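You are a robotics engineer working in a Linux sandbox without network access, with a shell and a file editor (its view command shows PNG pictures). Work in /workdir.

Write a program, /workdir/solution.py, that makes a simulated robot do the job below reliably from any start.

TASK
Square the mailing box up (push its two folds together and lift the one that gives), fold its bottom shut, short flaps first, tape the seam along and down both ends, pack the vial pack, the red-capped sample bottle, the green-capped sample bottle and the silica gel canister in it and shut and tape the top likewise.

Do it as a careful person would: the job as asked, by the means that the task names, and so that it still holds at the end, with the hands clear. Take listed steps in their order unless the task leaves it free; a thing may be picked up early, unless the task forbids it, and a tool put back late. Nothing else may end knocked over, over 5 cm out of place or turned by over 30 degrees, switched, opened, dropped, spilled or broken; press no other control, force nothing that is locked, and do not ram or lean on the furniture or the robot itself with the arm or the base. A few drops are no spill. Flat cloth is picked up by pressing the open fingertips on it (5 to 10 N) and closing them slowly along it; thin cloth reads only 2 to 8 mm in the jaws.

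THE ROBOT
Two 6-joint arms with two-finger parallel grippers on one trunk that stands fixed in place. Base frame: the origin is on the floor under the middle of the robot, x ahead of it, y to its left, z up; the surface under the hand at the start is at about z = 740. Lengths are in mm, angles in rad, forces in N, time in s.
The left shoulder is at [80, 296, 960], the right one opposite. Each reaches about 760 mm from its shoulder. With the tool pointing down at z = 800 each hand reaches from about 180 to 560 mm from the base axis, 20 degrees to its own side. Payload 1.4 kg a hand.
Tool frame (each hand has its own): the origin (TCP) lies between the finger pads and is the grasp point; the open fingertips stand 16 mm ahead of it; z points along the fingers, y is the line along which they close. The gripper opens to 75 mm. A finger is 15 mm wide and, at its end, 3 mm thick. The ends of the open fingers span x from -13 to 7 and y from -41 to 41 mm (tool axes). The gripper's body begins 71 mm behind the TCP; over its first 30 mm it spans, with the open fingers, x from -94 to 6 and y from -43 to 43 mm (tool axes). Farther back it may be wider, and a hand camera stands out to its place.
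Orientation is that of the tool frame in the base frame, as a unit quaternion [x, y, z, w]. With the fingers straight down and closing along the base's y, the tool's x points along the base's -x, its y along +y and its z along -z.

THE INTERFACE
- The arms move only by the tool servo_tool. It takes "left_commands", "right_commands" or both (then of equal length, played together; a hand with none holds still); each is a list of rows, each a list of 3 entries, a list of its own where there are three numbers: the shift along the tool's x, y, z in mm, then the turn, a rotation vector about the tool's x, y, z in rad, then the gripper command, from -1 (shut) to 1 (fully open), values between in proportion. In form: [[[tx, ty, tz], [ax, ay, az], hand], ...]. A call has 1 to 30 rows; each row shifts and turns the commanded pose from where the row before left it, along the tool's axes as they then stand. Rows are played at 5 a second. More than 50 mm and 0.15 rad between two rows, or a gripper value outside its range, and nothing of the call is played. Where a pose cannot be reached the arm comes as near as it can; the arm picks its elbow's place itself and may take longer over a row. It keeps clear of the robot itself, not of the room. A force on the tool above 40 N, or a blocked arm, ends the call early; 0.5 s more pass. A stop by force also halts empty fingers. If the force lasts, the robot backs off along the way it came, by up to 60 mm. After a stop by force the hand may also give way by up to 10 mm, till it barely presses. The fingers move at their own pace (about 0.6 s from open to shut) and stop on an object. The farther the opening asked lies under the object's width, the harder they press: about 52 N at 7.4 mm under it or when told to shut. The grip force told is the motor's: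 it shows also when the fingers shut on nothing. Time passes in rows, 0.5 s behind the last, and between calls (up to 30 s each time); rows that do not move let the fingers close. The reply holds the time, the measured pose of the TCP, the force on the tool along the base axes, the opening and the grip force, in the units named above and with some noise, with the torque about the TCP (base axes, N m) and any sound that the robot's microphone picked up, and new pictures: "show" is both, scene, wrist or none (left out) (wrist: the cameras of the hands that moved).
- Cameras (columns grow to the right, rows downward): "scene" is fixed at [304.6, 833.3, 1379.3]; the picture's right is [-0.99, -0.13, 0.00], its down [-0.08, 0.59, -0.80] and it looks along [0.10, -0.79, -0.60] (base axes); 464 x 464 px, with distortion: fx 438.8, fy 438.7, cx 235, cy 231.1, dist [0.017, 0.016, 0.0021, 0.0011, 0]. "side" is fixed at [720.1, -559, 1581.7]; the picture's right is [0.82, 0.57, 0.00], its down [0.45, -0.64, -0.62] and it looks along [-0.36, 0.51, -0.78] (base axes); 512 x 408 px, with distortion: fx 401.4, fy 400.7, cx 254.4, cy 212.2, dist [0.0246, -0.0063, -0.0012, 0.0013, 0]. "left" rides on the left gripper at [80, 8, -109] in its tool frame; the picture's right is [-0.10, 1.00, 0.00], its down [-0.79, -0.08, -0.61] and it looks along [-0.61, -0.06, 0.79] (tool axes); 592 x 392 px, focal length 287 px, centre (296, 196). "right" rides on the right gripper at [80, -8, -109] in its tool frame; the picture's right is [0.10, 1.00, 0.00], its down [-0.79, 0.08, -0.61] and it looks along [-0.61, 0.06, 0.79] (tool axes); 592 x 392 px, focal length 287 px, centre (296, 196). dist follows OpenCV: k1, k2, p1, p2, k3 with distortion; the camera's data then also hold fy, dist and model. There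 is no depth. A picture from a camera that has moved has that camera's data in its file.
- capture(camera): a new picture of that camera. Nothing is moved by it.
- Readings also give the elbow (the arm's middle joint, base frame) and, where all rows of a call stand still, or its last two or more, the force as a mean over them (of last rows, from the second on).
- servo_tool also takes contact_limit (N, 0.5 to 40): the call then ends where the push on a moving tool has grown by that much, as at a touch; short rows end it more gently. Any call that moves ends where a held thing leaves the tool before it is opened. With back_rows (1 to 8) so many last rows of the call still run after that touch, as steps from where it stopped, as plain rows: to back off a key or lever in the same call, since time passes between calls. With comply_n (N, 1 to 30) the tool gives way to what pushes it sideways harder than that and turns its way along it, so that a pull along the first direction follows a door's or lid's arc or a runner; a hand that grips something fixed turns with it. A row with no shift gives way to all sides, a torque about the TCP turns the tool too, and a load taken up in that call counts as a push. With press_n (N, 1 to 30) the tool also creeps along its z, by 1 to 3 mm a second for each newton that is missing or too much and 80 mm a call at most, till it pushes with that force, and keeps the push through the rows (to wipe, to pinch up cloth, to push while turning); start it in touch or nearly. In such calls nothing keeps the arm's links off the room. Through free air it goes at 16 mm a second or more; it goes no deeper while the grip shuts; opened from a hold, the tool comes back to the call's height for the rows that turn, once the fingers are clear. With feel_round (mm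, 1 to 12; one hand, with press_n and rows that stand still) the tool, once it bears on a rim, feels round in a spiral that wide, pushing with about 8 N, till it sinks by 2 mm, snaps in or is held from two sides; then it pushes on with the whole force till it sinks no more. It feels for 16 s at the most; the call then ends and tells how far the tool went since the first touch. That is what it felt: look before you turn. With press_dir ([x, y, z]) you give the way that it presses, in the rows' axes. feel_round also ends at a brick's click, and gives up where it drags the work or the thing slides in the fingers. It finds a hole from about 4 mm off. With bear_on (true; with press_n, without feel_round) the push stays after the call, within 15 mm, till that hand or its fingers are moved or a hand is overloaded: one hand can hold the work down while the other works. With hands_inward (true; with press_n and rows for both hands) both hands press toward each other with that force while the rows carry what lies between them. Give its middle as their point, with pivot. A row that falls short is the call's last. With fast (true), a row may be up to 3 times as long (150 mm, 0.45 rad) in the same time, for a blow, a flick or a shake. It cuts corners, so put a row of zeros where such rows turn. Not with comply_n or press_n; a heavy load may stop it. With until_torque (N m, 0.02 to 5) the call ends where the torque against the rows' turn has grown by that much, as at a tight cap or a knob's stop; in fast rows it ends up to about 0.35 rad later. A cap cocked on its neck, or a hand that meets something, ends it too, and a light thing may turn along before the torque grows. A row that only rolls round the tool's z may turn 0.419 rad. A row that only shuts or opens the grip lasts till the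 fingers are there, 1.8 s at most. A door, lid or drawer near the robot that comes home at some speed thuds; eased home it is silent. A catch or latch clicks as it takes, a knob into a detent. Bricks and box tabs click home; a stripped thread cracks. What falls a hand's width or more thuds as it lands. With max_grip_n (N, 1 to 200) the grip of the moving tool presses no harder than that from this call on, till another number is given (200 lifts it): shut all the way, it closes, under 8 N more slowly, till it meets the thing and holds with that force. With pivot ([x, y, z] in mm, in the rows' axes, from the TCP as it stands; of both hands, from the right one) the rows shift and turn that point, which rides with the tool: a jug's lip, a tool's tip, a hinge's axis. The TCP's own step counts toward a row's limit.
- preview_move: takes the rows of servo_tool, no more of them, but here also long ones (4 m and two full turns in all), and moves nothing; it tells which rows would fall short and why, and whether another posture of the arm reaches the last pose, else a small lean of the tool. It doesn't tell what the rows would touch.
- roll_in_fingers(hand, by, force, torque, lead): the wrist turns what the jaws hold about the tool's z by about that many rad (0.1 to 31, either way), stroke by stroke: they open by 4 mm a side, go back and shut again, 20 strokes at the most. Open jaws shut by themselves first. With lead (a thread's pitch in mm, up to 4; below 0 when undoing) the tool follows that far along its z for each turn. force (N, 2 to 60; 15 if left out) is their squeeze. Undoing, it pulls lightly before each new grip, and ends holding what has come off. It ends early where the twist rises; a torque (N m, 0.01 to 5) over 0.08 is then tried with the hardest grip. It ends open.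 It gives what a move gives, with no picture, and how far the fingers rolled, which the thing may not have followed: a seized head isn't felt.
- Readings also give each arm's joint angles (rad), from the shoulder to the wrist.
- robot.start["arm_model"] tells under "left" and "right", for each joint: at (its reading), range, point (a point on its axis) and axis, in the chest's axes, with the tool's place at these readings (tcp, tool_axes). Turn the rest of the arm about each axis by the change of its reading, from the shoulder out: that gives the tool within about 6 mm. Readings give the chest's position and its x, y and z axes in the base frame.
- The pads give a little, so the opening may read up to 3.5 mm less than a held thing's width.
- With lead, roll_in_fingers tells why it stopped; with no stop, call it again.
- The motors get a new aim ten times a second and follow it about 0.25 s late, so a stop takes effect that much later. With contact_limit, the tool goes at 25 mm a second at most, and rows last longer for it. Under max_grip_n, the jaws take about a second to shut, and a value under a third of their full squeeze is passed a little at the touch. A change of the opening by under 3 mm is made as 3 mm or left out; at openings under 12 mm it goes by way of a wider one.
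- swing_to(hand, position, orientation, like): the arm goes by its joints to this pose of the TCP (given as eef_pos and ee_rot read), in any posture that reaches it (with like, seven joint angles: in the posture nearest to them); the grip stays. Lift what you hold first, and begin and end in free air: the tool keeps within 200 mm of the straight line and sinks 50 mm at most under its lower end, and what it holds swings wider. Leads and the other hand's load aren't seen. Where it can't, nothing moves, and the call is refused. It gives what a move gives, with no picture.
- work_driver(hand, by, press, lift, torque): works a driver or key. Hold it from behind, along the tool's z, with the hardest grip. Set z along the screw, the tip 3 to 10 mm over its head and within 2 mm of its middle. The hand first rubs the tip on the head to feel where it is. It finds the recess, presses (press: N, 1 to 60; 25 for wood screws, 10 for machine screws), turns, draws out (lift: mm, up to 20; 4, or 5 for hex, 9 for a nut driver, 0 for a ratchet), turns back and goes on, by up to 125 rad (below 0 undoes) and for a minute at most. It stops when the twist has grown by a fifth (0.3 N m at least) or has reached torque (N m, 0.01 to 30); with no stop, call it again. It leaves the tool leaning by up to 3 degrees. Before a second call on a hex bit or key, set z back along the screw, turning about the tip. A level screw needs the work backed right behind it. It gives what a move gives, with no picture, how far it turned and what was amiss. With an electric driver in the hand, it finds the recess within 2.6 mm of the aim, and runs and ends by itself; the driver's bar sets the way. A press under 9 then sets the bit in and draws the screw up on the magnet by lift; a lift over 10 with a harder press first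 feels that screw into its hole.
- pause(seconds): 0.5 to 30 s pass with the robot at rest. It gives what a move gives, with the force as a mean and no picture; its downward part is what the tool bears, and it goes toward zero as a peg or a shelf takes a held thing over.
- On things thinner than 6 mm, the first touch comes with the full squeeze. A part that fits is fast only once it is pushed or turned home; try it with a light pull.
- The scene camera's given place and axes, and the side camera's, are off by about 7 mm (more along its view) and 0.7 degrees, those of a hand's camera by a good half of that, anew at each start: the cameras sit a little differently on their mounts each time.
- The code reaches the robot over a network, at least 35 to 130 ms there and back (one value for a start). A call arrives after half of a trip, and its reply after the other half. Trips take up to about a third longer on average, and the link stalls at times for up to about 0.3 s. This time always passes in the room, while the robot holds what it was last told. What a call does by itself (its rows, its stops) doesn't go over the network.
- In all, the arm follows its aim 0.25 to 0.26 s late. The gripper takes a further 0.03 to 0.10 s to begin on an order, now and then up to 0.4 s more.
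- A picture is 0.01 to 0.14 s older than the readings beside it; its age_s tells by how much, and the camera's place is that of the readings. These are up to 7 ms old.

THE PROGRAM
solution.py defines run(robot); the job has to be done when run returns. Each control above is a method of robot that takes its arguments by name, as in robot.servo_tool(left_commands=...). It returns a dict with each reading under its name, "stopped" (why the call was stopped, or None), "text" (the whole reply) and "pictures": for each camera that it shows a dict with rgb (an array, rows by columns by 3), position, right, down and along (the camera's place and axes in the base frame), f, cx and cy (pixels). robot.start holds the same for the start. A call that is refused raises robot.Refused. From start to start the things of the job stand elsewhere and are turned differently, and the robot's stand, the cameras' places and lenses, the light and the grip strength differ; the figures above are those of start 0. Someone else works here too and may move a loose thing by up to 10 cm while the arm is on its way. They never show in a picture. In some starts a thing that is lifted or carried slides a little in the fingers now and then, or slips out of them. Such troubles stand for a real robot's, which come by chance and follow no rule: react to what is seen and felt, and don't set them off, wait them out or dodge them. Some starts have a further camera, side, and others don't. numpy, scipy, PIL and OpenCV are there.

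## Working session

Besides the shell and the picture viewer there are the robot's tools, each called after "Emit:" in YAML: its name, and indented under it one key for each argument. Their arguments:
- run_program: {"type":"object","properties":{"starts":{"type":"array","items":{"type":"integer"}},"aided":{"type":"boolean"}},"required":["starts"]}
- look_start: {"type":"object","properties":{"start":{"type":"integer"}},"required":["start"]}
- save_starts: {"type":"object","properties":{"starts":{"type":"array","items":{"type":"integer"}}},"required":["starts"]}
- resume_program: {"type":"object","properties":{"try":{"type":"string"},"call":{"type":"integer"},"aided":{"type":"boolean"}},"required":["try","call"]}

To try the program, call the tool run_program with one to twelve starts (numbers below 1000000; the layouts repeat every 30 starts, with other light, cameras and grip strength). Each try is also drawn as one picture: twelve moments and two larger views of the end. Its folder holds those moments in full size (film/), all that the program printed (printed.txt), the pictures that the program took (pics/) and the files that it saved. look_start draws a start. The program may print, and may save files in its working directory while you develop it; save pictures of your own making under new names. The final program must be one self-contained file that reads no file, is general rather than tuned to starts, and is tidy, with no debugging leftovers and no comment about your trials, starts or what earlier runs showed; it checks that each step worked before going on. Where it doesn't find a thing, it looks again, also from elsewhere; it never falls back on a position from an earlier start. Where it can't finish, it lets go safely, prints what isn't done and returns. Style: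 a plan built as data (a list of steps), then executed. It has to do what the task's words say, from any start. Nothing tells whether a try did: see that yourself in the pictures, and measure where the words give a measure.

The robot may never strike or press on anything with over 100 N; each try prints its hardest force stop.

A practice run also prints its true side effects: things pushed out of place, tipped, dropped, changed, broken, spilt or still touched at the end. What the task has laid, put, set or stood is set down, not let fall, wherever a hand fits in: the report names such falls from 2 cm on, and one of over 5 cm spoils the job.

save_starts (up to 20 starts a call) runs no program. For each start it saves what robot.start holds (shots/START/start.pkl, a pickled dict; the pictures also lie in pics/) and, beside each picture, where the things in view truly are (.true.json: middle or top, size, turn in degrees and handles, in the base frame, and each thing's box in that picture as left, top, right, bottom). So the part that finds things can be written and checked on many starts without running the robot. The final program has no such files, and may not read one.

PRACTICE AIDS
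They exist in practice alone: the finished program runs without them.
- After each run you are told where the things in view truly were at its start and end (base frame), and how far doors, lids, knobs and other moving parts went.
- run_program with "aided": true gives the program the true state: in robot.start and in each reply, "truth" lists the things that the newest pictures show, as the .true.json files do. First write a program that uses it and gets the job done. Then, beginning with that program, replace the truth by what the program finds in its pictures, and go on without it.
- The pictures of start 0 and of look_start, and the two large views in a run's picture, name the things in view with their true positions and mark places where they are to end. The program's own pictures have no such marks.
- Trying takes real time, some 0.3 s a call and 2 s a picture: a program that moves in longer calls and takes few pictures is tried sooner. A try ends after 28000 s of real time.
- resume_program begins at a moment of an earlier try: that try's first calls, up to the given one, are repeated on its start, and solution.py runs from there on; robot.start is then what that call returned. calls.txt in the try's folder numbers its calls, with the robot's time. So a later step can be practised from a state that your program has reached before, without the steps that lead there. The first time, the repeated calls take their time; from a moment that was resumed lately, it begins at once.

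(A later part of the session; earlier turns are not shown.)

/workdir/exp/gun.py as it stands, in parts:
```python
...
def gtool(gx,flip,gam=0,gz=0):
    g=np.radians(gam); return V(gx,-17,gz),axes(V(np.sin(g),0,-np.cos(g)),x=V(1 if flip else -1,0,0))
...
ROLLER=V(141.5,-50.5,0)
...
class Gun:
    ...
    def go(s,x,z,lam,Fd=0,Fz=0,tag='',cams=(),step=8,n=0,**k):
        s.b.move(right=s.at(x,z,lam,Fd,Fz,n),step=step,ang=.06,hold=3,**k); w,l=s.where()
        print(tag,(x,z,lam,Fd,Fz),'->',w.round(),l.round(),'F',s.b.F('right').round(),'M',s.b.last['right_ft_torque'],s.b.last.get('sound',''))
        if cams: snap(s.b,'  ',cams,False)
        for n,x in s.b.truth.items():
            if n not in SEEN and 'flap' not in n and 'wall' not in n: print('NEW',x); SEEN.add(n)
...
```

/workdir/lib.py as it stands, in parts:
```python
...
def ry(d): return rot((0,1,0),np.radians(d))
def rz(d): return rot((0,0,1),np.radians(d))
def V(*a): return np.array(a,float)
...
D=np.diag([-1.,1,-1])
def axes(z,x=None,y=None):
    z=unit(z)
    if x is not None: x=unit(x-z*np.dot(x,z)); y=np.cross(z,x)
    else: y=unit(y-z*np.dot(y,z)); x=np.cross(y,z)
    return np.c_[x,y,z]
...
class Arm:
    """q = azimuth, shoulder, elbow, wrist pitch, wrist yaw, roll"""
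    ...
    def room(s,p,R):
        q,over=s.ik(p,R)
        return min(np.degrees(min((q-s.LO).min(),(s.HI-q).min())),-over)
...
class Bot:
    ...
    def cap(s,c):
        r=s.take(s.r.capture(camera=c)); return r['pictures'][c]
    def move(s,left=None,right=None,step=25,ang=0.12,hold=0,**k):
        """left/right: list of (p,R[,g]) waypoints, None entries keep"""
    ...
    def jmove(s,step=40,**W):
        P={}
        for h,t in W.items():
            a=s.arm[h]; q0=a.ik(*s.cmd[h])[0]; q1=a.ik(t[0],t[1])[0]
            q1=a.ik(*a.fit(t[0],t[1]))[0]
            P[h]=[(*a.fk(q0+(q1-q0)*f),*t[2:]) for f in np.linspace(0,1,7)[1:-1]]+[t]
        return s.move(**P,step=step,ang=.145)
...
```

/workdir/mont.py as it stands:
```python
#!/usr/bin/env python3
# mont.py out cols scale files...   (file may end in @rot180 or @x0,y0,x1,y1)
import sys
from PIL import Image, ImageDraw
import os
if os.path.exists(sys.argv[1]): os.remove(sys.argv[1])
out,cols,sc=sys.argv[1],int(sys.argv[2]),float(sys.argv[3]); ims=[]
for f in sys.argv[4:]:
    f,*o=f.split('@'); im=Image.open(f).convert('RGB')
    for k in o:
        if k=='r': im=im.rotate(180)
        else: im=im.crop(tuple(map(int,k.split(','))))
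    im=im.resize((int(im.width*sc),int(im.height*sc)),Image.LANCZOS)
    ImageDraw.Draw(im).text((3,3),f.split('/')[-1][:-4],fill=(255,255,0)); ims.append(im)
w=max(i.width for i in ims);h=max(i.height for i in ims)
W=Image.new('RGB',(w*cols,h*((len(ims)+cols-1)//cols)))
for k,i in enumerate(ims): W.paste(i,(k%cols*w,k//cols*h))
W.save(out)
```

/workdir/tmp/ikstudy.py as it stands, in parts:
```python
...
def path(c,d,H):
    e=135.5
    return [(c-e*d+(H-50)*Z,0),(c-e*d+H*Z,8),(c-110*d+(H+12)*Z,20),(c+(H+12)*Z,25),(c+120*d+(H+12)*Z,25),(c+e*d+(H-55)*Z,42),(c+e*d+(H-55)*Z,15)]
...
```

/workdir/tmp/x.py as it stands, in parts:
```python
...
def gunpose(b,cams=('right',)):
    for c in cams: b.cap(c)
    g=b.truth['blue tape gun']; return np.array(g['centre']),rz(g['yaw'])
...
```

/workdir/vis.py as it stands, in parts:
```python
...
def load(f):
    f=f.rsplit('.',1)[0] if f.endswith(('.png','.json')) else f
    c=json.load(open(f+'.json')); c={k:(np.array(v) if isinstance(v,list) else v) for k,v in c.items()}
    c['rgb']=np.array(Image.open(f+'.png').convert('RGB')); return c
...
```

View /workdir/tmp/m.png

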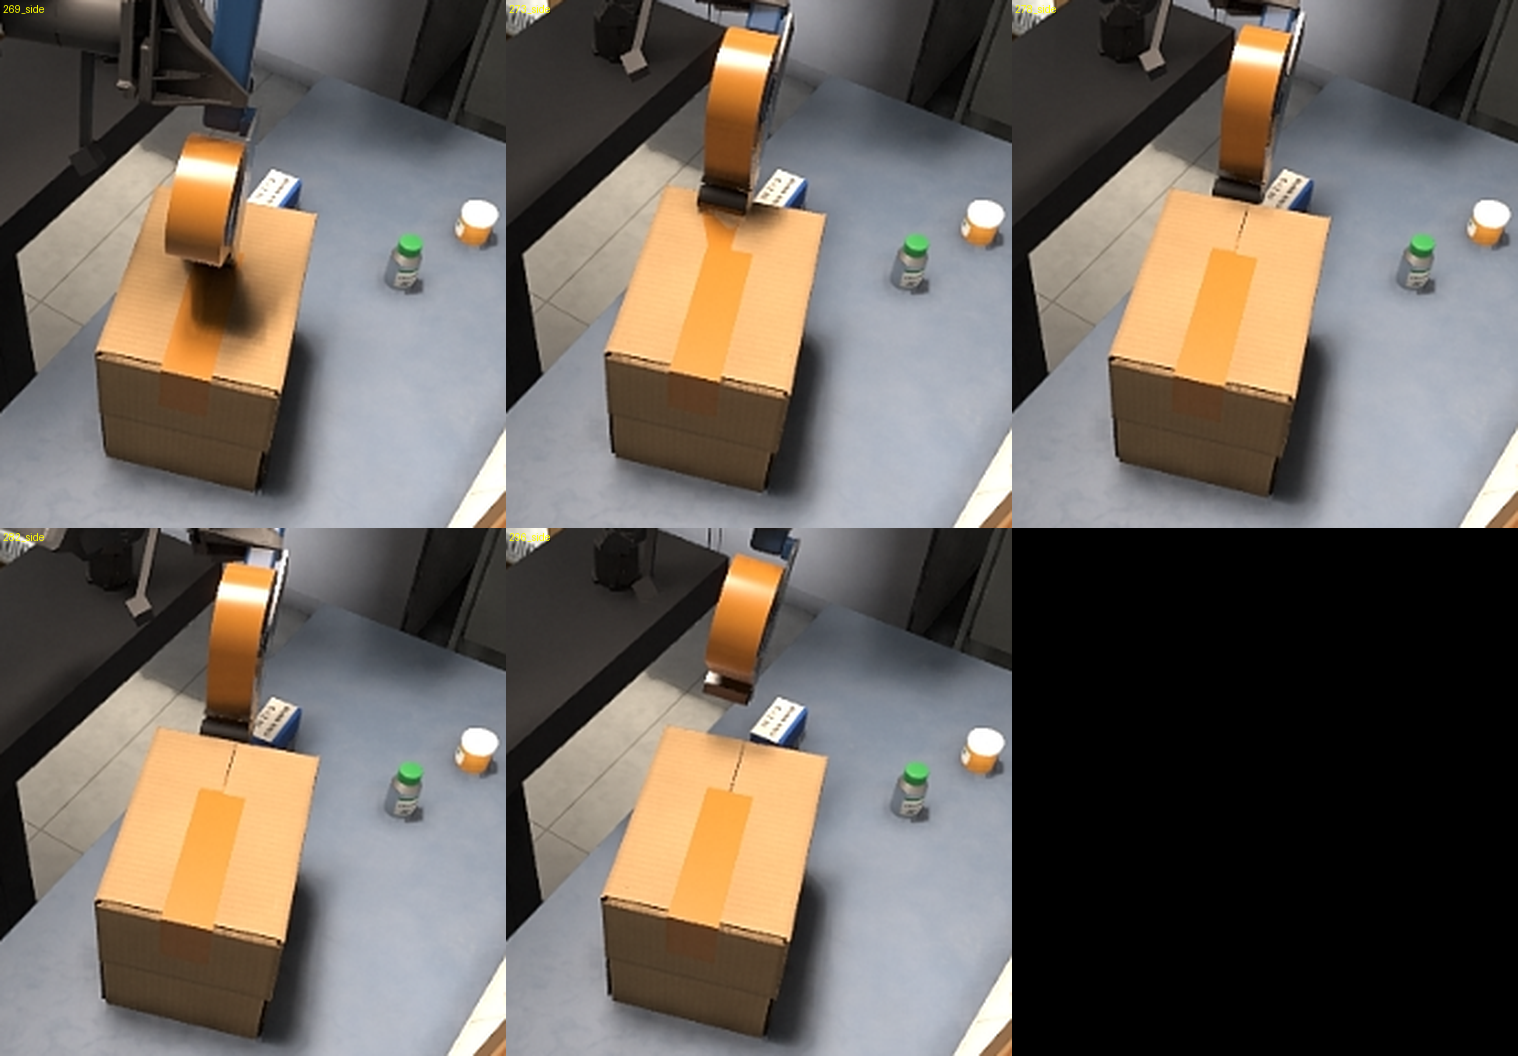

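```bash
cd /workdir; cat > tmp/a.py <<'E'
import sys; exec(open('lib.py').read()); exec(open('exp/gun.py').read())
for run in (34,35):
  L=pickle.load(open(f'runs/{run:03d}_start0/log.pkl','rb')); last=None
  for r,c,g in L:
    if 'right_eef_pos' in r: last=r
    for t in r.get('truth') or []:
        if 'gun' in t['name']:
            p=np.array(last['right_eef_pos']); R=Rot.from_quat(last['right_ee_rot']).as_matrix(); t0,T=gtool(-62,1); G=R@T.T
            print({k:v for k,v in t.items() if k not in('box','name','size')}, 'pred',p-G@t0, 'local',G.T@(t['centre']-(p-G@t0)),'Z',G[:,2]*57.3)
E
python3 tmp/a.py | cut -c1-330
```

```text
{'centre': [534.0, -288.0, 1017.0], 'yaw': 112.0, 'tilt': 90, 'foot_top_z': [853.0, 1180.0], 'handles': [[535.0, -289.0, 1112.0]]} pred [ 532.9 -287.4 1023.3] local [ 6.1  1.9 -0.5] Z [-53.6 -20.1  -2.6]
{'centre': [534.0, -288.0, 1017.0], 'yaw': 112.0, 'tilt': 90, 'foot_top_z': [853.0, 1180.0], 'handles': [[535.0, -289.0, 1112.0]]} pred [ 532.9 -287.4 1023.3] local [ 6.1  1.9 -0.5] Z [-53.6 -20.1  -2.6]
{'centre': [534.0, -288.0, 1017.0], 'yaw': 112.0, 'tilt': 90, 'foot_top_z': [853.0, 1180.0], 'handles': [[535.0, -289.0, 1112.0]]} pred [ 532.9 -287.4 1023.3] local [ 6.1  1.9 -0.5] Z [-53.6 -20.1  -2.6]
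{'centre': [534.0, -288.0, 1016.0], 'yaw': 112.0, 'tilt': 89, 'foot_top_z': [853.0, 1180.0], 'handles': [[535.0, -289.0, 1112.0]]} pred [ 532.7 -287.2 1023. ] local [ 6.7  2.2 -0.6] Z [-53.6 -20.   -2.5]
{'centre': [534.0, -288.0, 1016.0], 'yaw': 112.0, 'tilt': 89, 'foot_top_z': [853.0, 1180.0], 'handles': [[535.0, -289.0, 1111.0]]} pred [ 532.7 -287.2 1023. ] local [ 6.7  2.2 -0.6] Z [-53.6 -20.   -2.5]
{'centre': [541.0, -297.0, 945.0], 'yaw': 112.0, 'tilt': 88, 'foot_top_z': [789.0, 1101.0], 'handles': [[562.0, -344.0, 1026.0]]} pred [ 535.8 -297.6  949.3] local [ 2.5  3.7 -5.1] Z [-53.7 -20.1  -0.2]
{'centre': [537.0, -290.0, 945.0], 'yaw': 112.0, 'tilt': 88, 'foot_top_z': [791.0, 1100.0], 'handles': [[557.0, -339.0, 1024.0]]} pred [ 530.4 -285.5  949.3] local [-1.1  7.8 -4.5] Z [-53.4 -20.7  -0.3]
{'centre': [537.0, -290.0, 951.0], 'yaw': 112.0, 'tilt': 88, 'foot_top_z': [795.0, 1106.0], 'handles': [[557.0, -337.0, 1031.0]]} pred [ 530.3 -285.1  955.3] local [-1.3  8.1 -4.5] Z [-53.6 -20.3  -0.2]
{'centre': [537.0, -289.0, 976.0], 'yaw': 112.0, 'tilt': 88, 'foot_top_z': [820.0, 1131.0], 'handles': [[557.0, -337.0, 1056.0]]} pred [ 530.6 -284.7  980.2] local [-0.9  7.5 -4.5] Z [-53.6 -20.2  -0.1]
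{'centre': [537.0, -289.0, 991.0], 'yaw': 111.0, 'tilt': 88, 'foot_top_z': [836.0, 1147.0], 'handles': [[556.0, -337.0, 1071.0]]} pred [ 530.5 -284.6  996.2] local [-0.2  8.3 -4.5] Z [-53.6 -20.3  -0.2]
{'centre': [532.0, -276.0, 1005.0], 'yaw': 114.0, 'tilt': 88, 'foot_top_z': [853.0, 1157.0], 'handles': [[555.0, -327.0, 1082.0]]} pred [ 525.  -272.3 1008.6] local [-1.6  7.  -5. ] Z [-52.7 -22.4  -0.1]
{'centre': [527.0, -263.0, 1026.0], 'yaw': 112.0, 'tilt': 88, 'foot_top_z': [865.0, 1187.0], 'handles': [[544.0, -302.0, 1111.0]]} pred [ 522.  -259.  1030.3] local [ 0.4  7.  -3.2] Z [-53.4 -20.8  -0.5]
{'centre': [517.0, -243.0, 1048.0], 'yaw': 111.0, 'tilt': 89, 'foot_top_z': [882.0, 1214.0], 'handles': [[527.0, -266.0, 1140.0]]} pred [ 514.5 -238.8 1053.3] local [ 2.9  6.5 -0.8] Z [-53.9 -19.3  -1.3]
{'centre': [517.0, -243.0, 1048.0], 'yaw': 111.0, 'tilt': 89, 'foot_top_z': [882.0, 1214.0], 'handles': [[527.0, -266.0, 1140.0]]} pred [ 514.5 -238.8 1053.3] local [ 2.9  6.5 -0.8] Z [-53.9 -19.3  -1.3]
{'centre': [490.0, -173.0, 1067.0], 'yaw': 121.0, 'tilt': 87, 'foot_top_z': [901.0, 1232.0], 'handles': [[496.0, -177.0, 1161.0]]} pred [ 488.8 -170.  1072.8] local [4.9 4.5 0.1] Z [-52.9 -22.   -0.6]
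{'centre': [469.0, -123.0, 1080.0], 'yaw': 138.0, 'tilt': 88, 'foot_top_z': [921.0, 1238.0], 'handles': [[468.0, -111.0, 1174.0]]} pred [ 469.6 -119.1 1086.7] local [6.4 3.7 2.2] Z [-52.8 -22.1  -1.2]
{'centre': [469.0, -123.0, 1080.0], 'yaw': 138.0, 'tilt': 88, 'foot_top_z': [921.0, 1238.0], 'handles': [[468.0, -111.0, 1174.0]]} pred [ 469.6 -119.1 1086.7] local [6.4 3.7 2.2] Z [-52.8 -22.1  -1.2]
{'centre': [453.0, -83.0, 1085.0], 'yaw': -115.0, 'tilt': 88, 'foot_top_z': [929.0, 1240.0], 'handles': [[448.0, -63.0, 1178.0]]} pred [ 454.1  -78.8 1092. ] local [7.1 3.2 2.9] Z [-52.8 -22.3  -1.6]
{'centre': [442.0, -55.0, 1085.0], 'yaw': -106.0, 'tilt': 89, 'foot_top_z': [929.0, 1241.0], 'handles': [[437.0, -35.0, 1178.0]]} pred [ 443.6  -50.4 1092.7] local [7.7 3.4 3.5] Z [-52.7 -22.5  -1.7]
{'centre': [442.0, -55.0, 1085.0], 'yaw': -106.0, 'tilt': 89, 'foot_top_z': [929.0, 1241.0], 'handles': [[437.0, -35.0, 1178.0]]} pred [ 443.6  -50.4 1092.7] local [7.7 3.4 3.5] Z [-52.7 -22.5  -1.7]
{'centre': [442.0, -55.0, 1085.0], 'yaw': -106.0, 'tilt': 89, 'foot_top_z': [929.0, 1241.0], 'handles': [[437.0, -35.0, 1178.0]]} pred [ 443.6  -50.4 1092.7] local [7.7 3.4 3.5] Z [-52.7 -22.5  -1.7]
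{'centre': [442.0, -55.0, 1085.0], 'yaw': -106.0, 'tilt': 89, 'foot_top_z': [929.0, 1241.0], 'handles': [[437.0, -35.0, 1178.0]]} pred [ 443.9  -50.4 1092.8] local [7.8 3.3 3.8] Z [-52.7 -22.5  -1.7]
{'centre': [436.0, -49.0, 1089.0], 'yaw': -79.0, 'tilt': 89, 'foot_top_z': [927.0, 1250.0], 'handles': [[428.0, -20.0, 1179.0]]} pred [ 438.   -46.6 1093.9] local [5.  0.9 2.8] Z [-53.4 -20.7  -1.4]
{'centre': [436.0, -49.0, 1089.0], 'yaw': -79.0, 'tilt': 89, 'foot_top_z': [927.0, 1250.0], 'handles': [[428.0, -20.0, 1179.0]]} pred [ 438.   -46.5 1094. ] local [5.1 1.  2.9] Z [-53.4 -20.7  -1.4]
{'centre': [436.0, -49.0, 1089.0], 'yaw': -79.0, 'tilt': 89, 'foot_top_z': [927.0, 1250.0], 'handles': [[428.0, -20.0, 1179.0]]} pred [ 438.1  -46.5 1094.1] local [5.2 0.9 2.9] Z [-53.4 -20.7  -1.5]
{'centre': [436.0, -49.0, 1089.0], 'yaw': -79.0, 'tilt': 89, 'foot_top_z': [927.0, 1250.0], 'handles': [[428.0, -20.0, 1179.0]]} pred [ 438.1  -46.5 1094.1] local [5.2 0.9 2.9] Z [-53.4 -20.7  -1.5]
{'centre': [417.0, -1.0, 1092.0], 'yaw': -76.0, 'tilt': 89, 'foot_top_z': [925.0, 1258.0], 'handles': [[404.0, 47.0, 1172.0]]} pred [ 419.3    3.  1096.6] local [5.3 1.2 3.6] Z [-53.8 -19.7  -0.9]
{'centre': [390.0, 68.0, 1083.0], 'yaw': -75.0, 'tilt': 88, 'foot_top_z': [923.0, 1244.0], 'handles': [[370.0, 136.0, 1147.0]]} pred [ 392.8   71.2 1089.2] local [ 6.2 -2.   3.7] Z [-53.8 -19.8  -0. ]
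{'centre': [371.0, 117.0, 1073.0], 'yaw': -73.0, 'tilt': 88, 'foot_top_z': [923.0, 1223.0], 'handles': [[347.0, 194.0, 1123.0]]} pred [ 374.7  119.1 1080.5] local [ 5.8 -4.9  4.3] Z [-53.7 -20.1  -0.4]
{'centre': [371.0, 117.0, 1073.0], 'yaw': -73.0, 'tilt': 88, 'foot_top_z': [923.0, 1223.0], 'handles': [[347.0, 194.0, 1123.0]]} pred [ 374.7  119.1 1080.5] local [ 5.8 -4.9  4.3] Z [-53.7 -20.1  -0.4]
{'centre': [371.0, 117.0, 1073.0], 'yaw': -73.0, 'tilt': 88, 'foot_top_z': [923.0, 1223.0], 'handles': [[347.0, 194.0, 1123.0]]} pred [ 374.7  119.1 1080.5] local [ 5.8 -4.9  4.3] Z [-53.7 -20.1  -0.4]
{'centre': [364.0, 141.0, 1070.0], 'yaw': -73.0, 'tilt': 89, 'foot_top_z': [923.0, 1217.0], 'handles': [[340.0, 220.0, 1117.0]]} pred [ 369.   141.9 1079.1] local [ 5.4 -7.3  5.1] Z [-53.7 -19.9  -0.6]
{'centre': [358.0, 158.0, 1058.0], 'yaw': -72.0, 'tilt': 89, 'foot_top_z': [912.0, 1204.0], 'handles': [[332.0, 237.0, 1103.0]]} pred [ 363.1  158.4 1068. ] local [ 5.5 -8.4  5. ] Z [-53.5 -20.6  -0.8]
{'centre': [358.0, 157.0, 1048.0], 'yaw': -72.0, 'tilt': 89, 'foot_top_z': [904.0, 1192.0], 'handles': [[332.0, 237.0, 1092.0]]} pred [ 364.7  155.8 1058.1] local [ 3.8 -9.9  6. ] Z [-53.7 -20.1  -0.7]
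{'centre': [358.0, 157.0, 1048.0], 'yaw': -72.0, 'tilt': 89, 'foot_top_z': [904.0, 1192.0], 'handles': [[332.0, 237.0, 1092.0]]} pred [ 364.7  155.8 1058.1] local [ 3.8 -9.9  6. ] Z [-53.7 -20.1  -0.7]
{'centre': [359.0, 152.0, 1044.0], 'yaw': -71.0, 'tilt': 90, 'foot_top_z': [903.0, 1185.0], 'handles': [[331.0, 233.0, 1085.0]]} pred [ 365.8  150.5 1053.5] local [ 2.8 -9.7  6.1] Z [-53.6 -20.2  -2. ]
{'centre': [359.0, 152.0, 1044.0], 'yaw': -71.0, 'tilt': 90, 'foot_top_z': [903.0, 1185.0], 'handles': [[331.0, 233.0, 1085.0]]} pred [ 365.8  150.5 1053.5] local [ 2.8 -9.7  6.1] Z [-53.6 -20.2  -2. ]
{'centre': [359.0, 150.0, 1039.0], 'yaw': -70.0, 'tilt': 90, 'foot_top_z': [903.0, 1176.0], 'handles': [[329.0, 233.0, 1076.0]]} pred [ 367.4  148.8 1047.4] local [ 1.1 -9.   7.8] Z [-52.8 -22.   -3.2]
{'centre': [359.0, 150.0, 1039.0], 'yaw': -70.0, 'tilt': 90, 'foot_top_z': [903.0, 1176.0], 'handles': [[329.0, 233.0, 1076.0]]} pred [ 367.4  148.8 1047.4] local [ 1.1 -9.   7.8] Z [-52.8 -22.   -3.2]
{'centre': [359.0, 150.0, 1039.0], 'yaw': -70.0, 'tilt': 90, 'foot_top_z': [903.0, 1176.0], 'handles': [[329.0, 233.0, 1076.0]]} pred [ 367.4  148.8 1047.4] local [ 1.1 -9.   7.8] Z [-52.8 -22.   -3.2]
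{'centre': [373.0, 118.0, 1059.0], 'yaw': -70.0, 'tilt': 91, 'foot_top_z': [905.0, 1213.0], 'handles': [[347.0, 191.0, 1114.0]]} pred [ 381.6  118.1 1066.1] local [ 2.7 -6.6  8.6] Z [-53.  -21.2  -5. ]
{'centre': [373.0, 118.0, 1059.0], 'yaw': -70.0, 'tilt': 91, 'foot_top_z': [905.0, 1213.0], 'handles': [[347.0, 191.0, 1114.0]]} pred [ 381.6  118.1 1066.1] local [ 2.7 -6.6  8.6] Z [-53.  -21.2  -5. ]
{'centre': [383.0, 96.0, 1070.0], 'yaw': -71.0, 'tilt': 90, 'foot_top_z': [908.0, 1232.0], 'handles': [[361.0, 160.0, 1137.0]]} pred [ 391.7   97.4 1076.3] local [ 3.5 -4.5  9.2] Z [-53.1 -20.7  -6. ]
{'centre': [383.0, 96.0, 1070.0], 'yaw': -71.0, 'tilt': 90, 'foot_top_z': [908.0, 1232.0], 'handles': [[361.0, 160.0, 1137.0]]} pred [ 391.7   97.4 1076.3] local [ 3.5 -4.5  9.2] Z [-53.1 -20.7  -6. ]
{'centre': [391.0, 77.0, 1076.0], 'yaw': -72.0, 'tilt': 90, 'foot_top_z': [910.0, 1241.0], 'handles': [[374.0, 131.0, 1152.0]]} pred [ 400.8   78.9 1081.8] local [ 3.5 -3.4 10.5] Z [-53.3 -19.8  -6.9]
{'centre': [391.0, 77.0, 1076.0], 'yaw': -72.0, 'tilt': 90, 'foot_top_z': [910.0, 1241.0], 'handles': [[374.0, 131.0, 1152.0]]} pred [ 400.8   78.9 1081.8] local [ 3.5 -3.4 10.5] Z [-53.3 -19.8  -6.9]
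{'centre': [400.0, 58.0, 1078.0], 'yaw': -73.0, 'tilt': 90, 'foot_top_z': [913.0, 1243.0], 'handles': [[387.0, 98.0, 1163.0]]} pred [ 409.8   61.1 1084.5] local [ 4.7 -1.5 11.1] Z [-53.6 -18.5  -8.1]
{'centre': [400.0, 58.0, 1078.0], 'yaw': -73.0, 'tilt': 90, 'foot_top_z': [913.0, 1243.0], 'handles': [[387.0, 98.0, 1163.0]]} pred [ 409.8   61.1 1084.5] local [ 4.7 -1.5 11.1] Z [-53.6 -18.5  -8.1]
{'centre': [383.0, 93.0, 1018.0], 'yaw': -92.0, 'tilt': 83, 'foot_top_z': [851.0, 1186.0], 'handles': [[379.0, 140.0, 1101.0]]} pred [ 391.4   98.8 1026.2] local [ 8.3 -0.1 10. ] Z [-53.4 -20.7  -1. ]
{'centre': [383.0, 93.0, 1018.0], 'yaw': -92.0, 'tilt': 83, 'foot_top_z': [851.0, 1186.0], 'handles': [[379.0, 140.0, 1101.0]]} pred [ 391.4   98.8 1026.2] local [ 8.3 -0.1 10. ] Z [-53.4 -20.7  -1. ]
{'centre': [371.0, 121.0, 1076.0], 'yaw': -92.0, 'tilt': 83, 'foot_top_z': [908.0, 1244.0], 'handles': [[366.0, 167.0, 1159.0]]} pred [ 380.3  125.9 1083.9] local [ 7.7 -1.  10.6] Z [-53.4 -20.8  -1.2]
{'centre': [371.0, 121.0, 1076.0], 'yaw': -92.0, 'tilt': 83, 'foot_top_z': [908.0, 1244.0], 'handles': [[366.0, 167.0, 1159.0]]} pred [ 380.3  125.9 1083.9] local [ 7.7 -1.  10.6] Z [-53.4 -20.8  -1.2]
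{'centre': [371.0, 121.0, 1076.0], 'yaw': -92.0, 'tilt': 83, 'foot_top_z': [908.0, 1244.0], 'handles': [[366.0, 167.0, 1159.0]]} pred [ 380.3  125.9 1083.9] local [ 7.7 -1.  10.6] Z [-53.4 -20.8  -1.2]
```

```bash
cd /workdir; ls runs/029_start0/pics | grep -v json | tr '\n' ' '; ./pic 29 right 2 1.3 - -4:
```

```text
160_side.png 161_side.png 162_scene.png 167_side.png 170_side.png 172_side.png 174_side.png 176_side.png 178_side.png 184_side.png 185_side.png 186_scene.png 190_side.png 192_side.png 194_side.png 196_side.png 199_side.png 201_side.png 207_side.png 208_side.png 209_scene.png 211_right.png 219_right.png 223_right.png 225_side.png 226_right.png 231_side.png 233_side.png 235_side.png 237_side.png 239_side.png 240_scene.png 4
```

View /workdir/tmp/m.png

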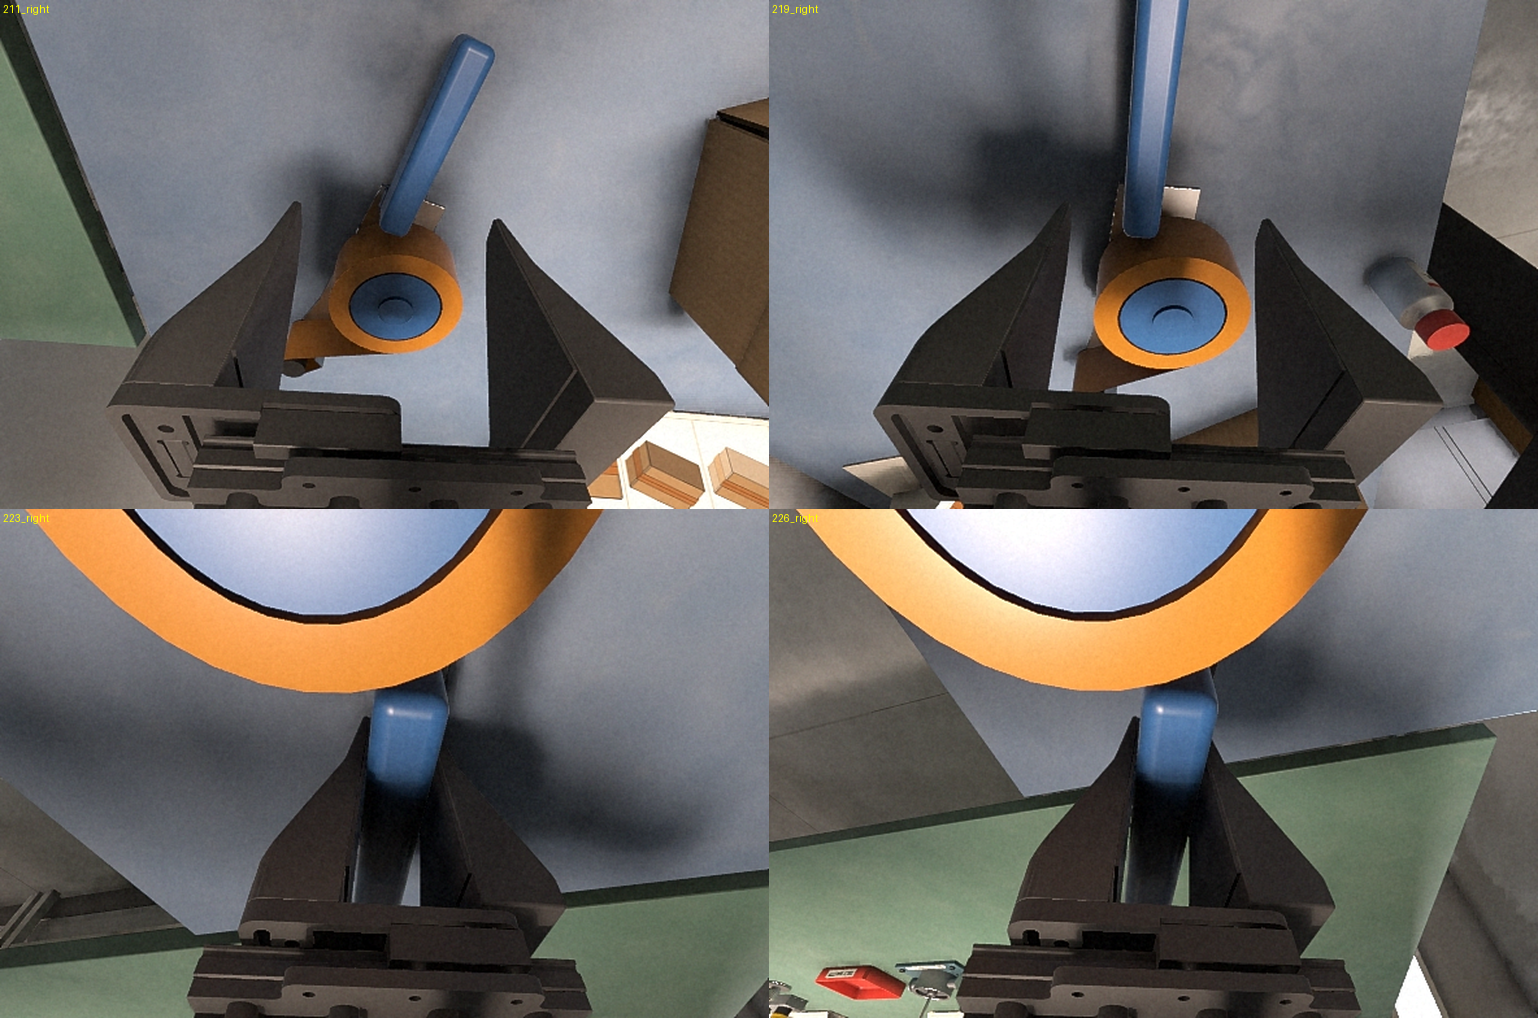

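```bash
cd /workdir; tail -1 runs/035_start0/calls.txt; cat > exp/e17.py <<'E'
def main(b):
    t,T=gtool(-62,1); G=rz(80); N=V(330,110,900)
    b.move(right=(b.cmd['right'][0]+60*Z,None))
    N=V(340,190,860); p=N+G@(t-ROLLER)
    b.jmove(right=(p+130*Z,G@T))
    print(b.arm['right'].room(p+130*Z,G@T))
    N=N+130*Z
    R=rz(-40)@D@ry(-5)
    for R in (axes(rz(-60)@V(.6,0,-.8),x=rz(-60)@V(-1,0,0)),axes(rz(-60)@V(1,0,-.2),x=rz(-60)@V(0,0,1))):
        p=N-R@V(30,8,75); print(b.arm['left'].room(p,R))
        if b.arm['left'].room(p,R)>0: b.jmove(left=(p,R,1)); b.move(left=(None,None),hold=3); b.cap('left')
def main(b):
    O=V(452,-53,927); d=rz(110)@V(1,0,0); g=Gun(b,O,d)
    g.go(230,40,20)
    N=O+230*d+40*Z
    for az,el in ((-20,0),(-60,0),(-100,0)):
        R=axes(rz(az)@V(1,0,-.25),x=V(0,0,1)); p=N-R@V(30,8,75); r=b.arm['left'].room(p,R)
        R2=axes(rz(az)@V(1,0,-.25),x=V(0,0,-1)); p2=N-R2@V(30,8,75); print(az,r,b.arm['left'].room(p2,R2))
E
cat > tmp/a.py <<'E'
exec(open('lib.py').read()); exec(open('exp/gun.py').read())
L=Arm(V(60,300,959.8)); Rr=Arm(V(60,-300,959.8)); t,T=gtool(-62,1)
best=[]
for yaw in (90,110,130,150,170,190):
  for N in (V(300,100,850),V(300,200,850),V(350,250,850),V(250,100,850),V(350,200,820)):
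    G=rz(yaw); p=N+G@(t-ROLLER); r=Rr.room(p,G@T)
    if r>3: print(yaw,N,p,round(r))
E
python3 tmp/a.py
```

```text
254 382.6 s capture
110 [300. 100. 850.] [ 338.1 -102.7  850. ] 20
110 [300. 200. 850.] [338.1  -2.7 850. ] 7
110 [350. 250. 850.] [388.1  47.3 850. ] 6
110 [250. 100. 850.] [ 288.1 -102.7  850. ] 15
110 [350. 200. 820.] [388.1  -2.7 820. ] 11
130 [300. 100. 850.] [405.1 -77.4 850. ] 30
130 [300. 200. 850.] [405.1  22.6 850. ] 21
130 [250. 100. 850.] [355.1 -77.4 850. ] 36
130 [350. 200. 820.] [455.1  22.6 820. ] 14
150 [300. 100. 850.] [459.5 -30.8 850. ] 11
150 [250. 100. 850.] [409.5 -30.8 850. ] 23
```

```bash
cd /workdir; cat > tmp/a.py <<'E'
import glob,json,numpy as np,sys
sys.path.insert(0,'.'); import vis
for f in sorted(glob.glob('runs/0[01]*/pics/*_right.json')):
    c=json.load(open(f))
    if 'position' not in c: continue
    p=np.array(c['position'])
    if p[1]<-330: print(f[5:-5],p.round(),np.round(c['along'],1))
E
python3 tmp/a.py | head -20; cat shots/0/pics/*side.true.json | python3 -c "
import json,sys
for t in (lambda j:j if isinstance(j,list) else list(j.values())[0])(json.load(sys.stdin)):
    if 'gun' in t['name']: print(t)"
```

```text
004_start0/pics/011_right [ 426. -439.  996.] [ 0.6  0.  -0.8]
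004_start0/pics/019_right [ 370. -437. 1010.] [ 0.6  0.1 -0.8]
004_start0/pics/022_right [ 408. -648.  928.] [ 0.3  0.7 -0.7]
004_start0/pics/024_right [ 303. -509.  922.] [ 0.7  0.1 -0.7]
005_start0/pics/010_right [ 349. -407. 1009.] [ 0.6  0.1 -0.8]
005_start0/pics/025_right [ 347. -369.  949.] [ 0.6 -0.  -0.8]
005_start0/pics/027_right [ 348. -367.  881.] [ 0.6 -0.  -0.8]
005_start0/pics/029_right [ 348. -368.  882.] [ 0.6 -0.1 -0.8]
005_start0/pics/032_right [ 343. -367.  999.] [ 0.6 -0.  -0.8]
006_start0/pics/005_right [ 367. -359.  846.] [ 0.6  0.5 -0.6]
013_start0/pics/002_right [ 349. -408. 1011.] [ 0.6  0.1 -0.8]
013_start0/pics/012_right [ 446. -584.  973.] [ 0.1  0.6 -0.8]
013_start0/pics/017_right [ 498. -417.  881.] [-0.2 -0.6 -0.8]
013_start0/pics/021_right [ 499. -419. 1012.] [-0.2 -0.6 -0.8]Traceback (most recent call last):
  File "<string>", line 3, in <module>
    for t in (lambda j:j if isinstance(j,list) else list(j.values())[0])(json.load(sys.stdin)):
             ~~~~~~~~~~~~~~~~~~~~~~~~~~~~~~~~~~~~~~~~~~~~~~~~~~~~~~~~~~~^^^^^^^^^^^^^^^^^^^^^^
TypeError: 'float' object is not iterable
```

```bash
cd /workdir; ./mont.py tmp/m.png 2 1.3 runs/004_start0/pics/0{11,19,22,24}_right.png
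```

```text
(no output)
```

View /workdir/tmp/m.png

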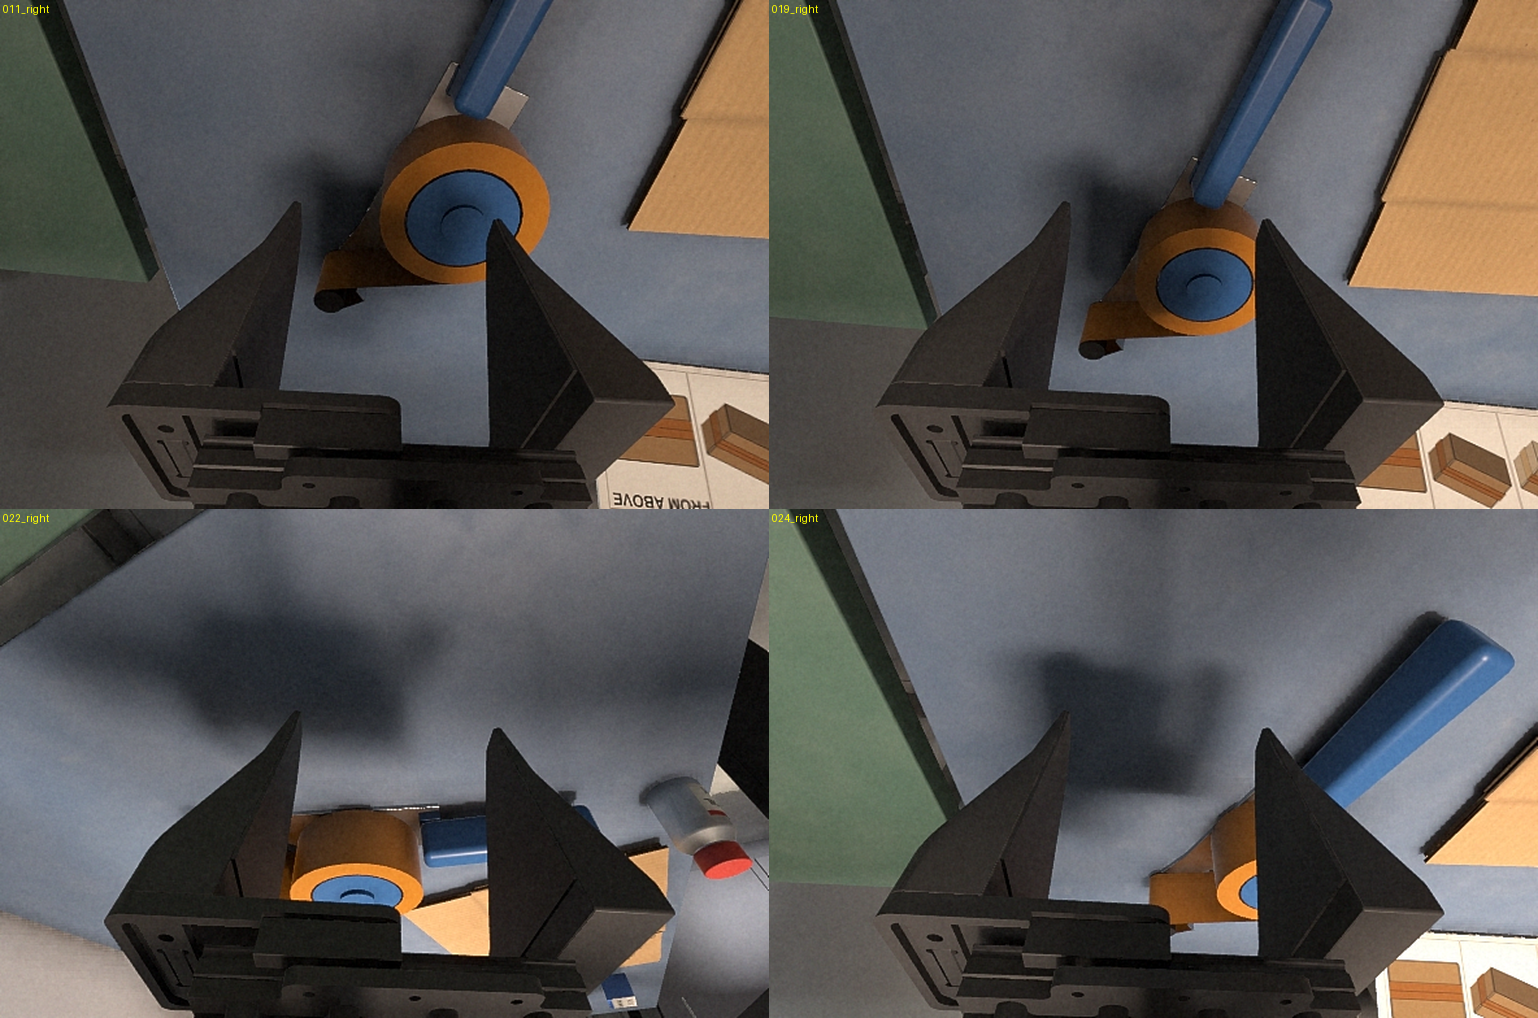

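```bash
cd /workdir; cat > exp/e17.py <<'E'
def main(b):
    b.jmove(right=(V(430,-400,930),D,1)); c,G=gunpose(b); N=c+G@V(135,-40,25); print(c,N,b.truth['blue tape gun'])
    A=b.arm['right']
    for az,tl in ((0,-15),(180,-15),(90,-15),(-90,-15),(150,10),(-120,20),(120,20),(60,10)):
        R=rz(az)@D@ry(tl); p=N-R@V(35,-8,45); r=A.room(p,R); print(az,tl,round(r))
        if r>2: b.jmove(right=(p+50*Z,R)); b.move(right=(p,R),hold=2); b.cap('right'); b.move(right=(p+60*Z,R))
E
cat exp/fold2.py exp/gun.py exp/e17.py > tmp/x.py; ./mk tmp/x.py
```

```text
(no output)
```

Emit:
run_program:
  starts: [0]
  aided: true

```text
start 0: the program ran to its end; ended at 3 s after 2 calls; force stops 0; side effects: none; picture: runs/036_start0/film.png
truly, at the start (base frame, mm): mailing box middle [427.0, 32.0, 742.0], turned -87.0 degrees; vial pack middle [358.0, 258.0, 759.0], turned -87.0 degrees; mailing box inside top [383.0, 30.0, 828.0], turned -87.0 degrees; red-capped sample bottle middle [301.0, -331.0, 775.0], turned -74.0 degrees; green-capped sample bottle middle [554.0, 244.0, 775.0], turned 61.0 degrees; silica gel canister middle [598.0, 375.0, 761.0], turned -93.0 degrees; mailing box back bottom flap middle [341.0, -142.0, 752.0], turned to 0.0 degrees (shut 90.0, open 0.0); mailing box right bottom flap middle [347.0, -177.0, 745.0], turned to -0.0 degrees (shut 90.0, open 0.0); mailing box back wall middle [435.0, -138.0, 752.0], turned to 178.0 degrees (shut 90.0, open 0.0); mailing box right wall middle [437.0, -173.0, 745.0], turned to 2.0 degrees (shut 90.0, open 0.0); mailing box front bottom flap middle [333.0, 28.0, 742.0], turned to 0.0 degrees (shut 90.0, open 0.0); mailing box left bottom flap middle [336.0, 63.0, 749.0], turned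 to 0.0 degrees (shut 90.0, open 0.0); mailing box left wall middle [426.0, 67.0, 749.0], turned to 2.0 degrees (shut 90.0, open 0.0); mailing box back top flap middle [529.0, -133.0, 752.0], turned to 0.0 degrees (shut 90.0, open 0.0); mailing box right top flap middle [527.0, -169.0, 745.0], turned to -0.0 degrees (shut 90.0, open 0.0); mailing box front top flap middle [521.0, 36.0, 742.0], turned to 0.0 degrees (shut 90.0, open 0.0)
truly, at the end (base frame, mm): mailing box middle [427.0, 32.0, 742.0], turned -87.0 degrees; vial pack middle [358.0, 258.0, 759.0], turned -87.0 degrees; mailing box inside top [383.0, 30.0, 828.0], turned -87.0 degrees; red-capped sample bottle middle [301.0, -331.0, 775.0], turned -74.0 degrees; green-capped sample bottle middle [554.0, 244.0, 775.0], turned 61.0 degrees; silica gel canister middle [598.0, 375.0, 761.0], turned -93.0 degrees; blue tape gun middle [522.0, -384.0, 769.0], turned -16.0 degrees; mailing box right wall middle [437.0, -173.0, 745.0], turned to 2.0 degrees (shut 90.0, open 0.0); mailing box right bottom flap middle [347.0, -177.0, 745.0], turned to -0.0 degrees (shut 90.0, open 0.0); mailing box right top flap middle [527.0, -169.0, 745.0], turned to -0.0 degrees (shut 90.0, open 0.0); mailing box back wall middle [435.0, -138.0, 752.0], turned to 178.0 degrees (shut 90.0, open 0.0); mailing box back bottom flap middle [341.0, -142.0, 752.0], turned to 0.0 degrees (shut 90.0, open 0.0); mailing box left bottom flap middle [336.0, 63.0, 749.0], turned to 0.0 degrees (shut 90.0, open 0.0); mailing box back top flap middle [529.0, -133.0, 752.0], turned to 0.0 degrees (shut 90.0, open 0.0); mailing box left wall middle [426.0, 67.0, 749.0], turned to 2.0 degrees (shut 90.0, open 0.0); mailing box front bottom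 flap middle [333.0, 28.0, 742.0], turned to 0.0 degrees (shut 90.0, open 0.0)
truly, parts that move: mailing box back bottom flap turns from 90 (shut) to 0 (open) degrees: 0 at the start, 0 to 0 on the way, 0 at the end; mailing box right bottom flap turns from 90 (shut) to 0 (open) degrees: -0 at the start, -0 to -0 on the way, -0 at the end; mailing box back wall turns from 90 (shut) to 0 (open) degrees: 178 at the start, 178 to 178 on the way, 178 at the end; mailing box right wall turns from 90 (shut) to 0 (open) degrees: 2 at the start, 2 to 2 on the way, 2 at the end; mailing box front bottom flap turns from 90 (shut) to 0 (open) degrees: 0 at the start, 0 to 0 on the way, 0 at the end; mailing box left bottom flap turns from 90 (shut) to 0 (open) degrees: 0 at the start, 0 to 0 on the way, 0 at the end; mailing box left wall turns from 90 (shut) to 0 (open) degrees: 2 at the start, 2 to 2 on the way, 2 at the end; mailing box back top flap turns from 90 (shut) to 0 (open) degrees: 0 at the start, 0 to 0 on the way, 0 at the end
[ 522. -384.  769.] [ 640.7 -459.7  794. ] {'name': 'blue tape gun', 'centre': [522.0, -384.0, 769.0], 'size': [307.0, 125.0, 58.0], 'yaw': -16.0, 'tilt': 0, 'foot_top_z': [740.0, 798.0], 'handles': [[427.0, -374.0, 769.0]]}
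0 -15 -81
180 -15 -80
90 -15 -73
-90 -15 -89
150 10 -45
-120 20 -60
120 20 -8
60 10 -111
```

```bash
cd /workdir; ./pic 36 right 2 2 100,0,492,230 1:
```

```text
0Traceback (most recent call last):
  File "/workdir/mont.py", line 15, in <module>
    w=max(i.width for i in ims);h=max(i.height for i in ims)
ValueError: max() iterable argument is empty
```

View /workdir/tmp/m.png

```text
The path /workdir/tmp/m.png does not exist. Please provide a valid path.
```

```bash
cd /workdir; tail -28 runs/029_start0/calls.txt | tr '\n' ';'; cat > exp/e17.py <<'E'
def main(b):
    c,G=gunpose(b); N=c+G@V(135,-40,25); print(c,N)
    A=b.arm['right']; n=0
    for az,tl in [(a,t) for a in (0,70,-70,110,-110) for t in (-15,15)]:
        R=rz(az)@D@ry(tl); p=N-R@V(35,-8,45); r=A.room(p,R); print(az,tl,round(r))
        if r>-8 and n<6: n+=1; b.jmove(right=(p+40*Z,R)); b.move(right=(p,R),hold=2); b.cap('right'); b.move(right=(p+50*Z,R))
E
cat exp/fold2.py exp/gun.py exp/e17.py > tmp/x.py
```

```text
176 266.2 s capture;177 268.8 s servo_tool;178 270.3 s servo_tool;179 274.6 s servo_tool;180 277.3 s servo_tool;181 278.7 s servo_tool;182 280.1 s servo_tool;183 280.2 s capture;184 285.7 s servo_tool;185 287.3 s servo_tool;186 288.7 s servo_tool;187 288.9 s capture;188 291.5 s servo_tool;189 291.6 s capture;190 291.8 s capture;191 296.3 s servo_tool;192 298.3 s servo_tool;193 299.5 s servo_tool;194 299.6 s capture;195 302.1 s servo_tool;196 302.2 s capture;197 304.0 s servo_tool;198 304.1 s capture;199 306.6 s servo_tool;200 306.7 s capture;201 308.5 s servo_tool;202 308.6 s capture;203 308.8 s capture;
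```

```bash
cd /workdir; ./mk tmp/x.py 29 183
```

```text
/workdir/runs/029_start0 None 183 280.2 s capture
```

Emit:
resume_program:
  try: "029_start0"
  call: 183
  aided: true

```text
start 0: the program ran to its end; ended at 322 s after 26 calls; force stops 0; side effects: none; picture: runs/037_start0/film.png
truly, at the start (base frame, mm): mailing box middle [427.0, 32.0, 742.0], turned -87.0 degrees; vial pack middle [358.0, 258.0, 759.0], turned -87.0 degrees; mailing box inside top [383.0, 30.0, 828.0], turned -87.0 degrees; red-capped sample bottle middle [301.0, -331.0, 775.0], turned -74.0 degrees; green-capped sample bottle middle [554.0, 244.0, 775.0], turned 61.0 degrees; silica gel canister middle [598.0, 375.0, 761.0], turned -93.0 degrees; mailing box back bottom flap middle [341.0, -142.0, 752.0], turned to 0.0 degrees (shut 90.0, open 0.0); mailing box right bottom flap middle [347.0, -177.0, 745.0], turned to -0.0 degrees (shut 90.0, open 0.0); mailing box back wall middle [435.0, -138.0, 752.0], turned to 178.0 degrees (shut 90.0, open 0.0); mailing box right wall middle [437.0, -173.0, 745.0], turned to 2.0 degrees (shut 90.0, open 0.0); mailing box front bottom flap middle [333.0, 28.0, 742.0], turned to 0.0 degrees (shut 90.0, open 0.0); mailing box left bottom flap middle [336.0, 63.0, 749.0], turned to 0.0 degrees (shut 90.0, open 0.0); mailing box left wall middle [426.0, 67.0, 749.0], turned to 2.0 degrees (shut 90.0, open 0.0); mailing box back top flap middle [529.0, -133.0, 752.0], turned to 0.0 degrees (shut 90.0, open 0.0); mailing box right top flap middle [527.0, -169.0, 745.0], turned to -0.0 degrees (shut 90.0, open 0.0); mailing box front top flap middle [521.0, 36.0, 742.0], turned to 0.0 degrees (shut 90.0, open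 0.0)
truly, at the end (base frame, mm): mailing box middle [357.0, -67.0, 876.0], turned -69.0 degrees; vial pack middle [358.0, 258.0, 759.0], turned -87.0 degrees; mailing box inside top [439.0, -37.0, 921.0], turned -69.0 degrees; red-capped sample bottle middle [301.0, -331.0, 775.0], turned -74.0 degrees; green-capped sample bottle middle [554.0, 245.0, 775.0], turned 62.0 degrees; silica gel canister middle [598.0, 375.0, 761.0], turned -93.0 degrees; mailing box left bottom flap middle [411.0, 35.0, 919.0], turned to 96.2 degrees (shut 90.0, open 0.0); mailing box left wall middle [397.0, 76.0, 876.0], turned to 88.9 degrees (shut 90.0, open 0.0); mailing box front bottom flap middle [385.0, -57.0, 959.0], turned to 43.0 degrees (shut 90.0, open 0.0); blue tape gun middle [478.0, -429.0, 769.0], turned 69.0 degrees; mailing box back bottom flap middle [491.0, -21.0, 956.0], turned to 47.7 degrees (shut 90.0, open 0.0); mailing box left top flap middle [397.0, 75.0, 787.0], turned to 1.1 degrees (shut 90.0, open 0.0); mailing box right wall middle [482.0, -152.0, 876.0], turned to 88.9 degrees (shut 90.0, open 0.0); mailing box back wall middle [521.0, -9.0, 876.0], turned to 91.1 degrees (shut 90.0, open 0.0); mailing box right top flap middle [482.0, -153.0, 787.0], turned to -0.0 degrees (shut 90.0, open 0.0); mailing box right bottom flap middle [468.0, -113.0, 913.0], turned to 103.2 degrees (shut 90.0, open 0.0)
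truly, parts that move: mailing box back bottom flap turns from 90 (shut) to 0 (open) degrees: 0 at the start, 0 to 82 on the way, 47.7 at the end; mailing box right bottom flap turns from 90 (shut) to 0 (open) degrees: -0 at the start, -0 to 103.5 on the way, 103.2 at the end; mailing box back wall turns from 90 (shut) to 0 (open) degrees: 178 at the start, 90.9 to 178 on the way, 91.1 at the end; mailing box right wall turns from 90 (shut) to 0 (open) degrees: 2 at the start, 2 to 89.1 on the way, 88.9 at the end; mailing box front bottom flap turns from 90 (shut) to 0 (open) degrees: 0 at the start, -3.4 to 79.4 on the way, 43 at the end; mailing box left bottom flap turns from 90 (shut) to 0 (open) degrees: 0 at the start, 0 to 96.4 on the way, 96.2 at the end; mailing box left wall turns from 90 (shut) to 0 (open) degrees: 2 at the start, 2 to 89.1 on the way, 88.9 at the end; mailing box back top flap turns from 90 (shut) to 0 (open) degrees: 0 at the start, -0.2 to 1.1 on the way, -0.2 at the end
[ 478. -429.  769.] [ 563.7 -317.3  794. ]
0 -15 13
0 15 -124
70 -15 19
70 15 -33
-70 -15 7
FIT right [0.5 2.5] end [0.5 2.5]
-70 15 -55
110 -15 7
FIT right [0.3 2.4] end [0.3 2.4]
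110 15 21
-110 -15 3
FIT right [ 1.6 16. ] end [ 1.6 16. ]
FIT right [ 1.7 17.1] end [ 1.7 17.1]
-110 15 25
```

```bash
cd /workdir; ./pic 37 right 2 2 100,0,492,230 2:
```

```text
6
```

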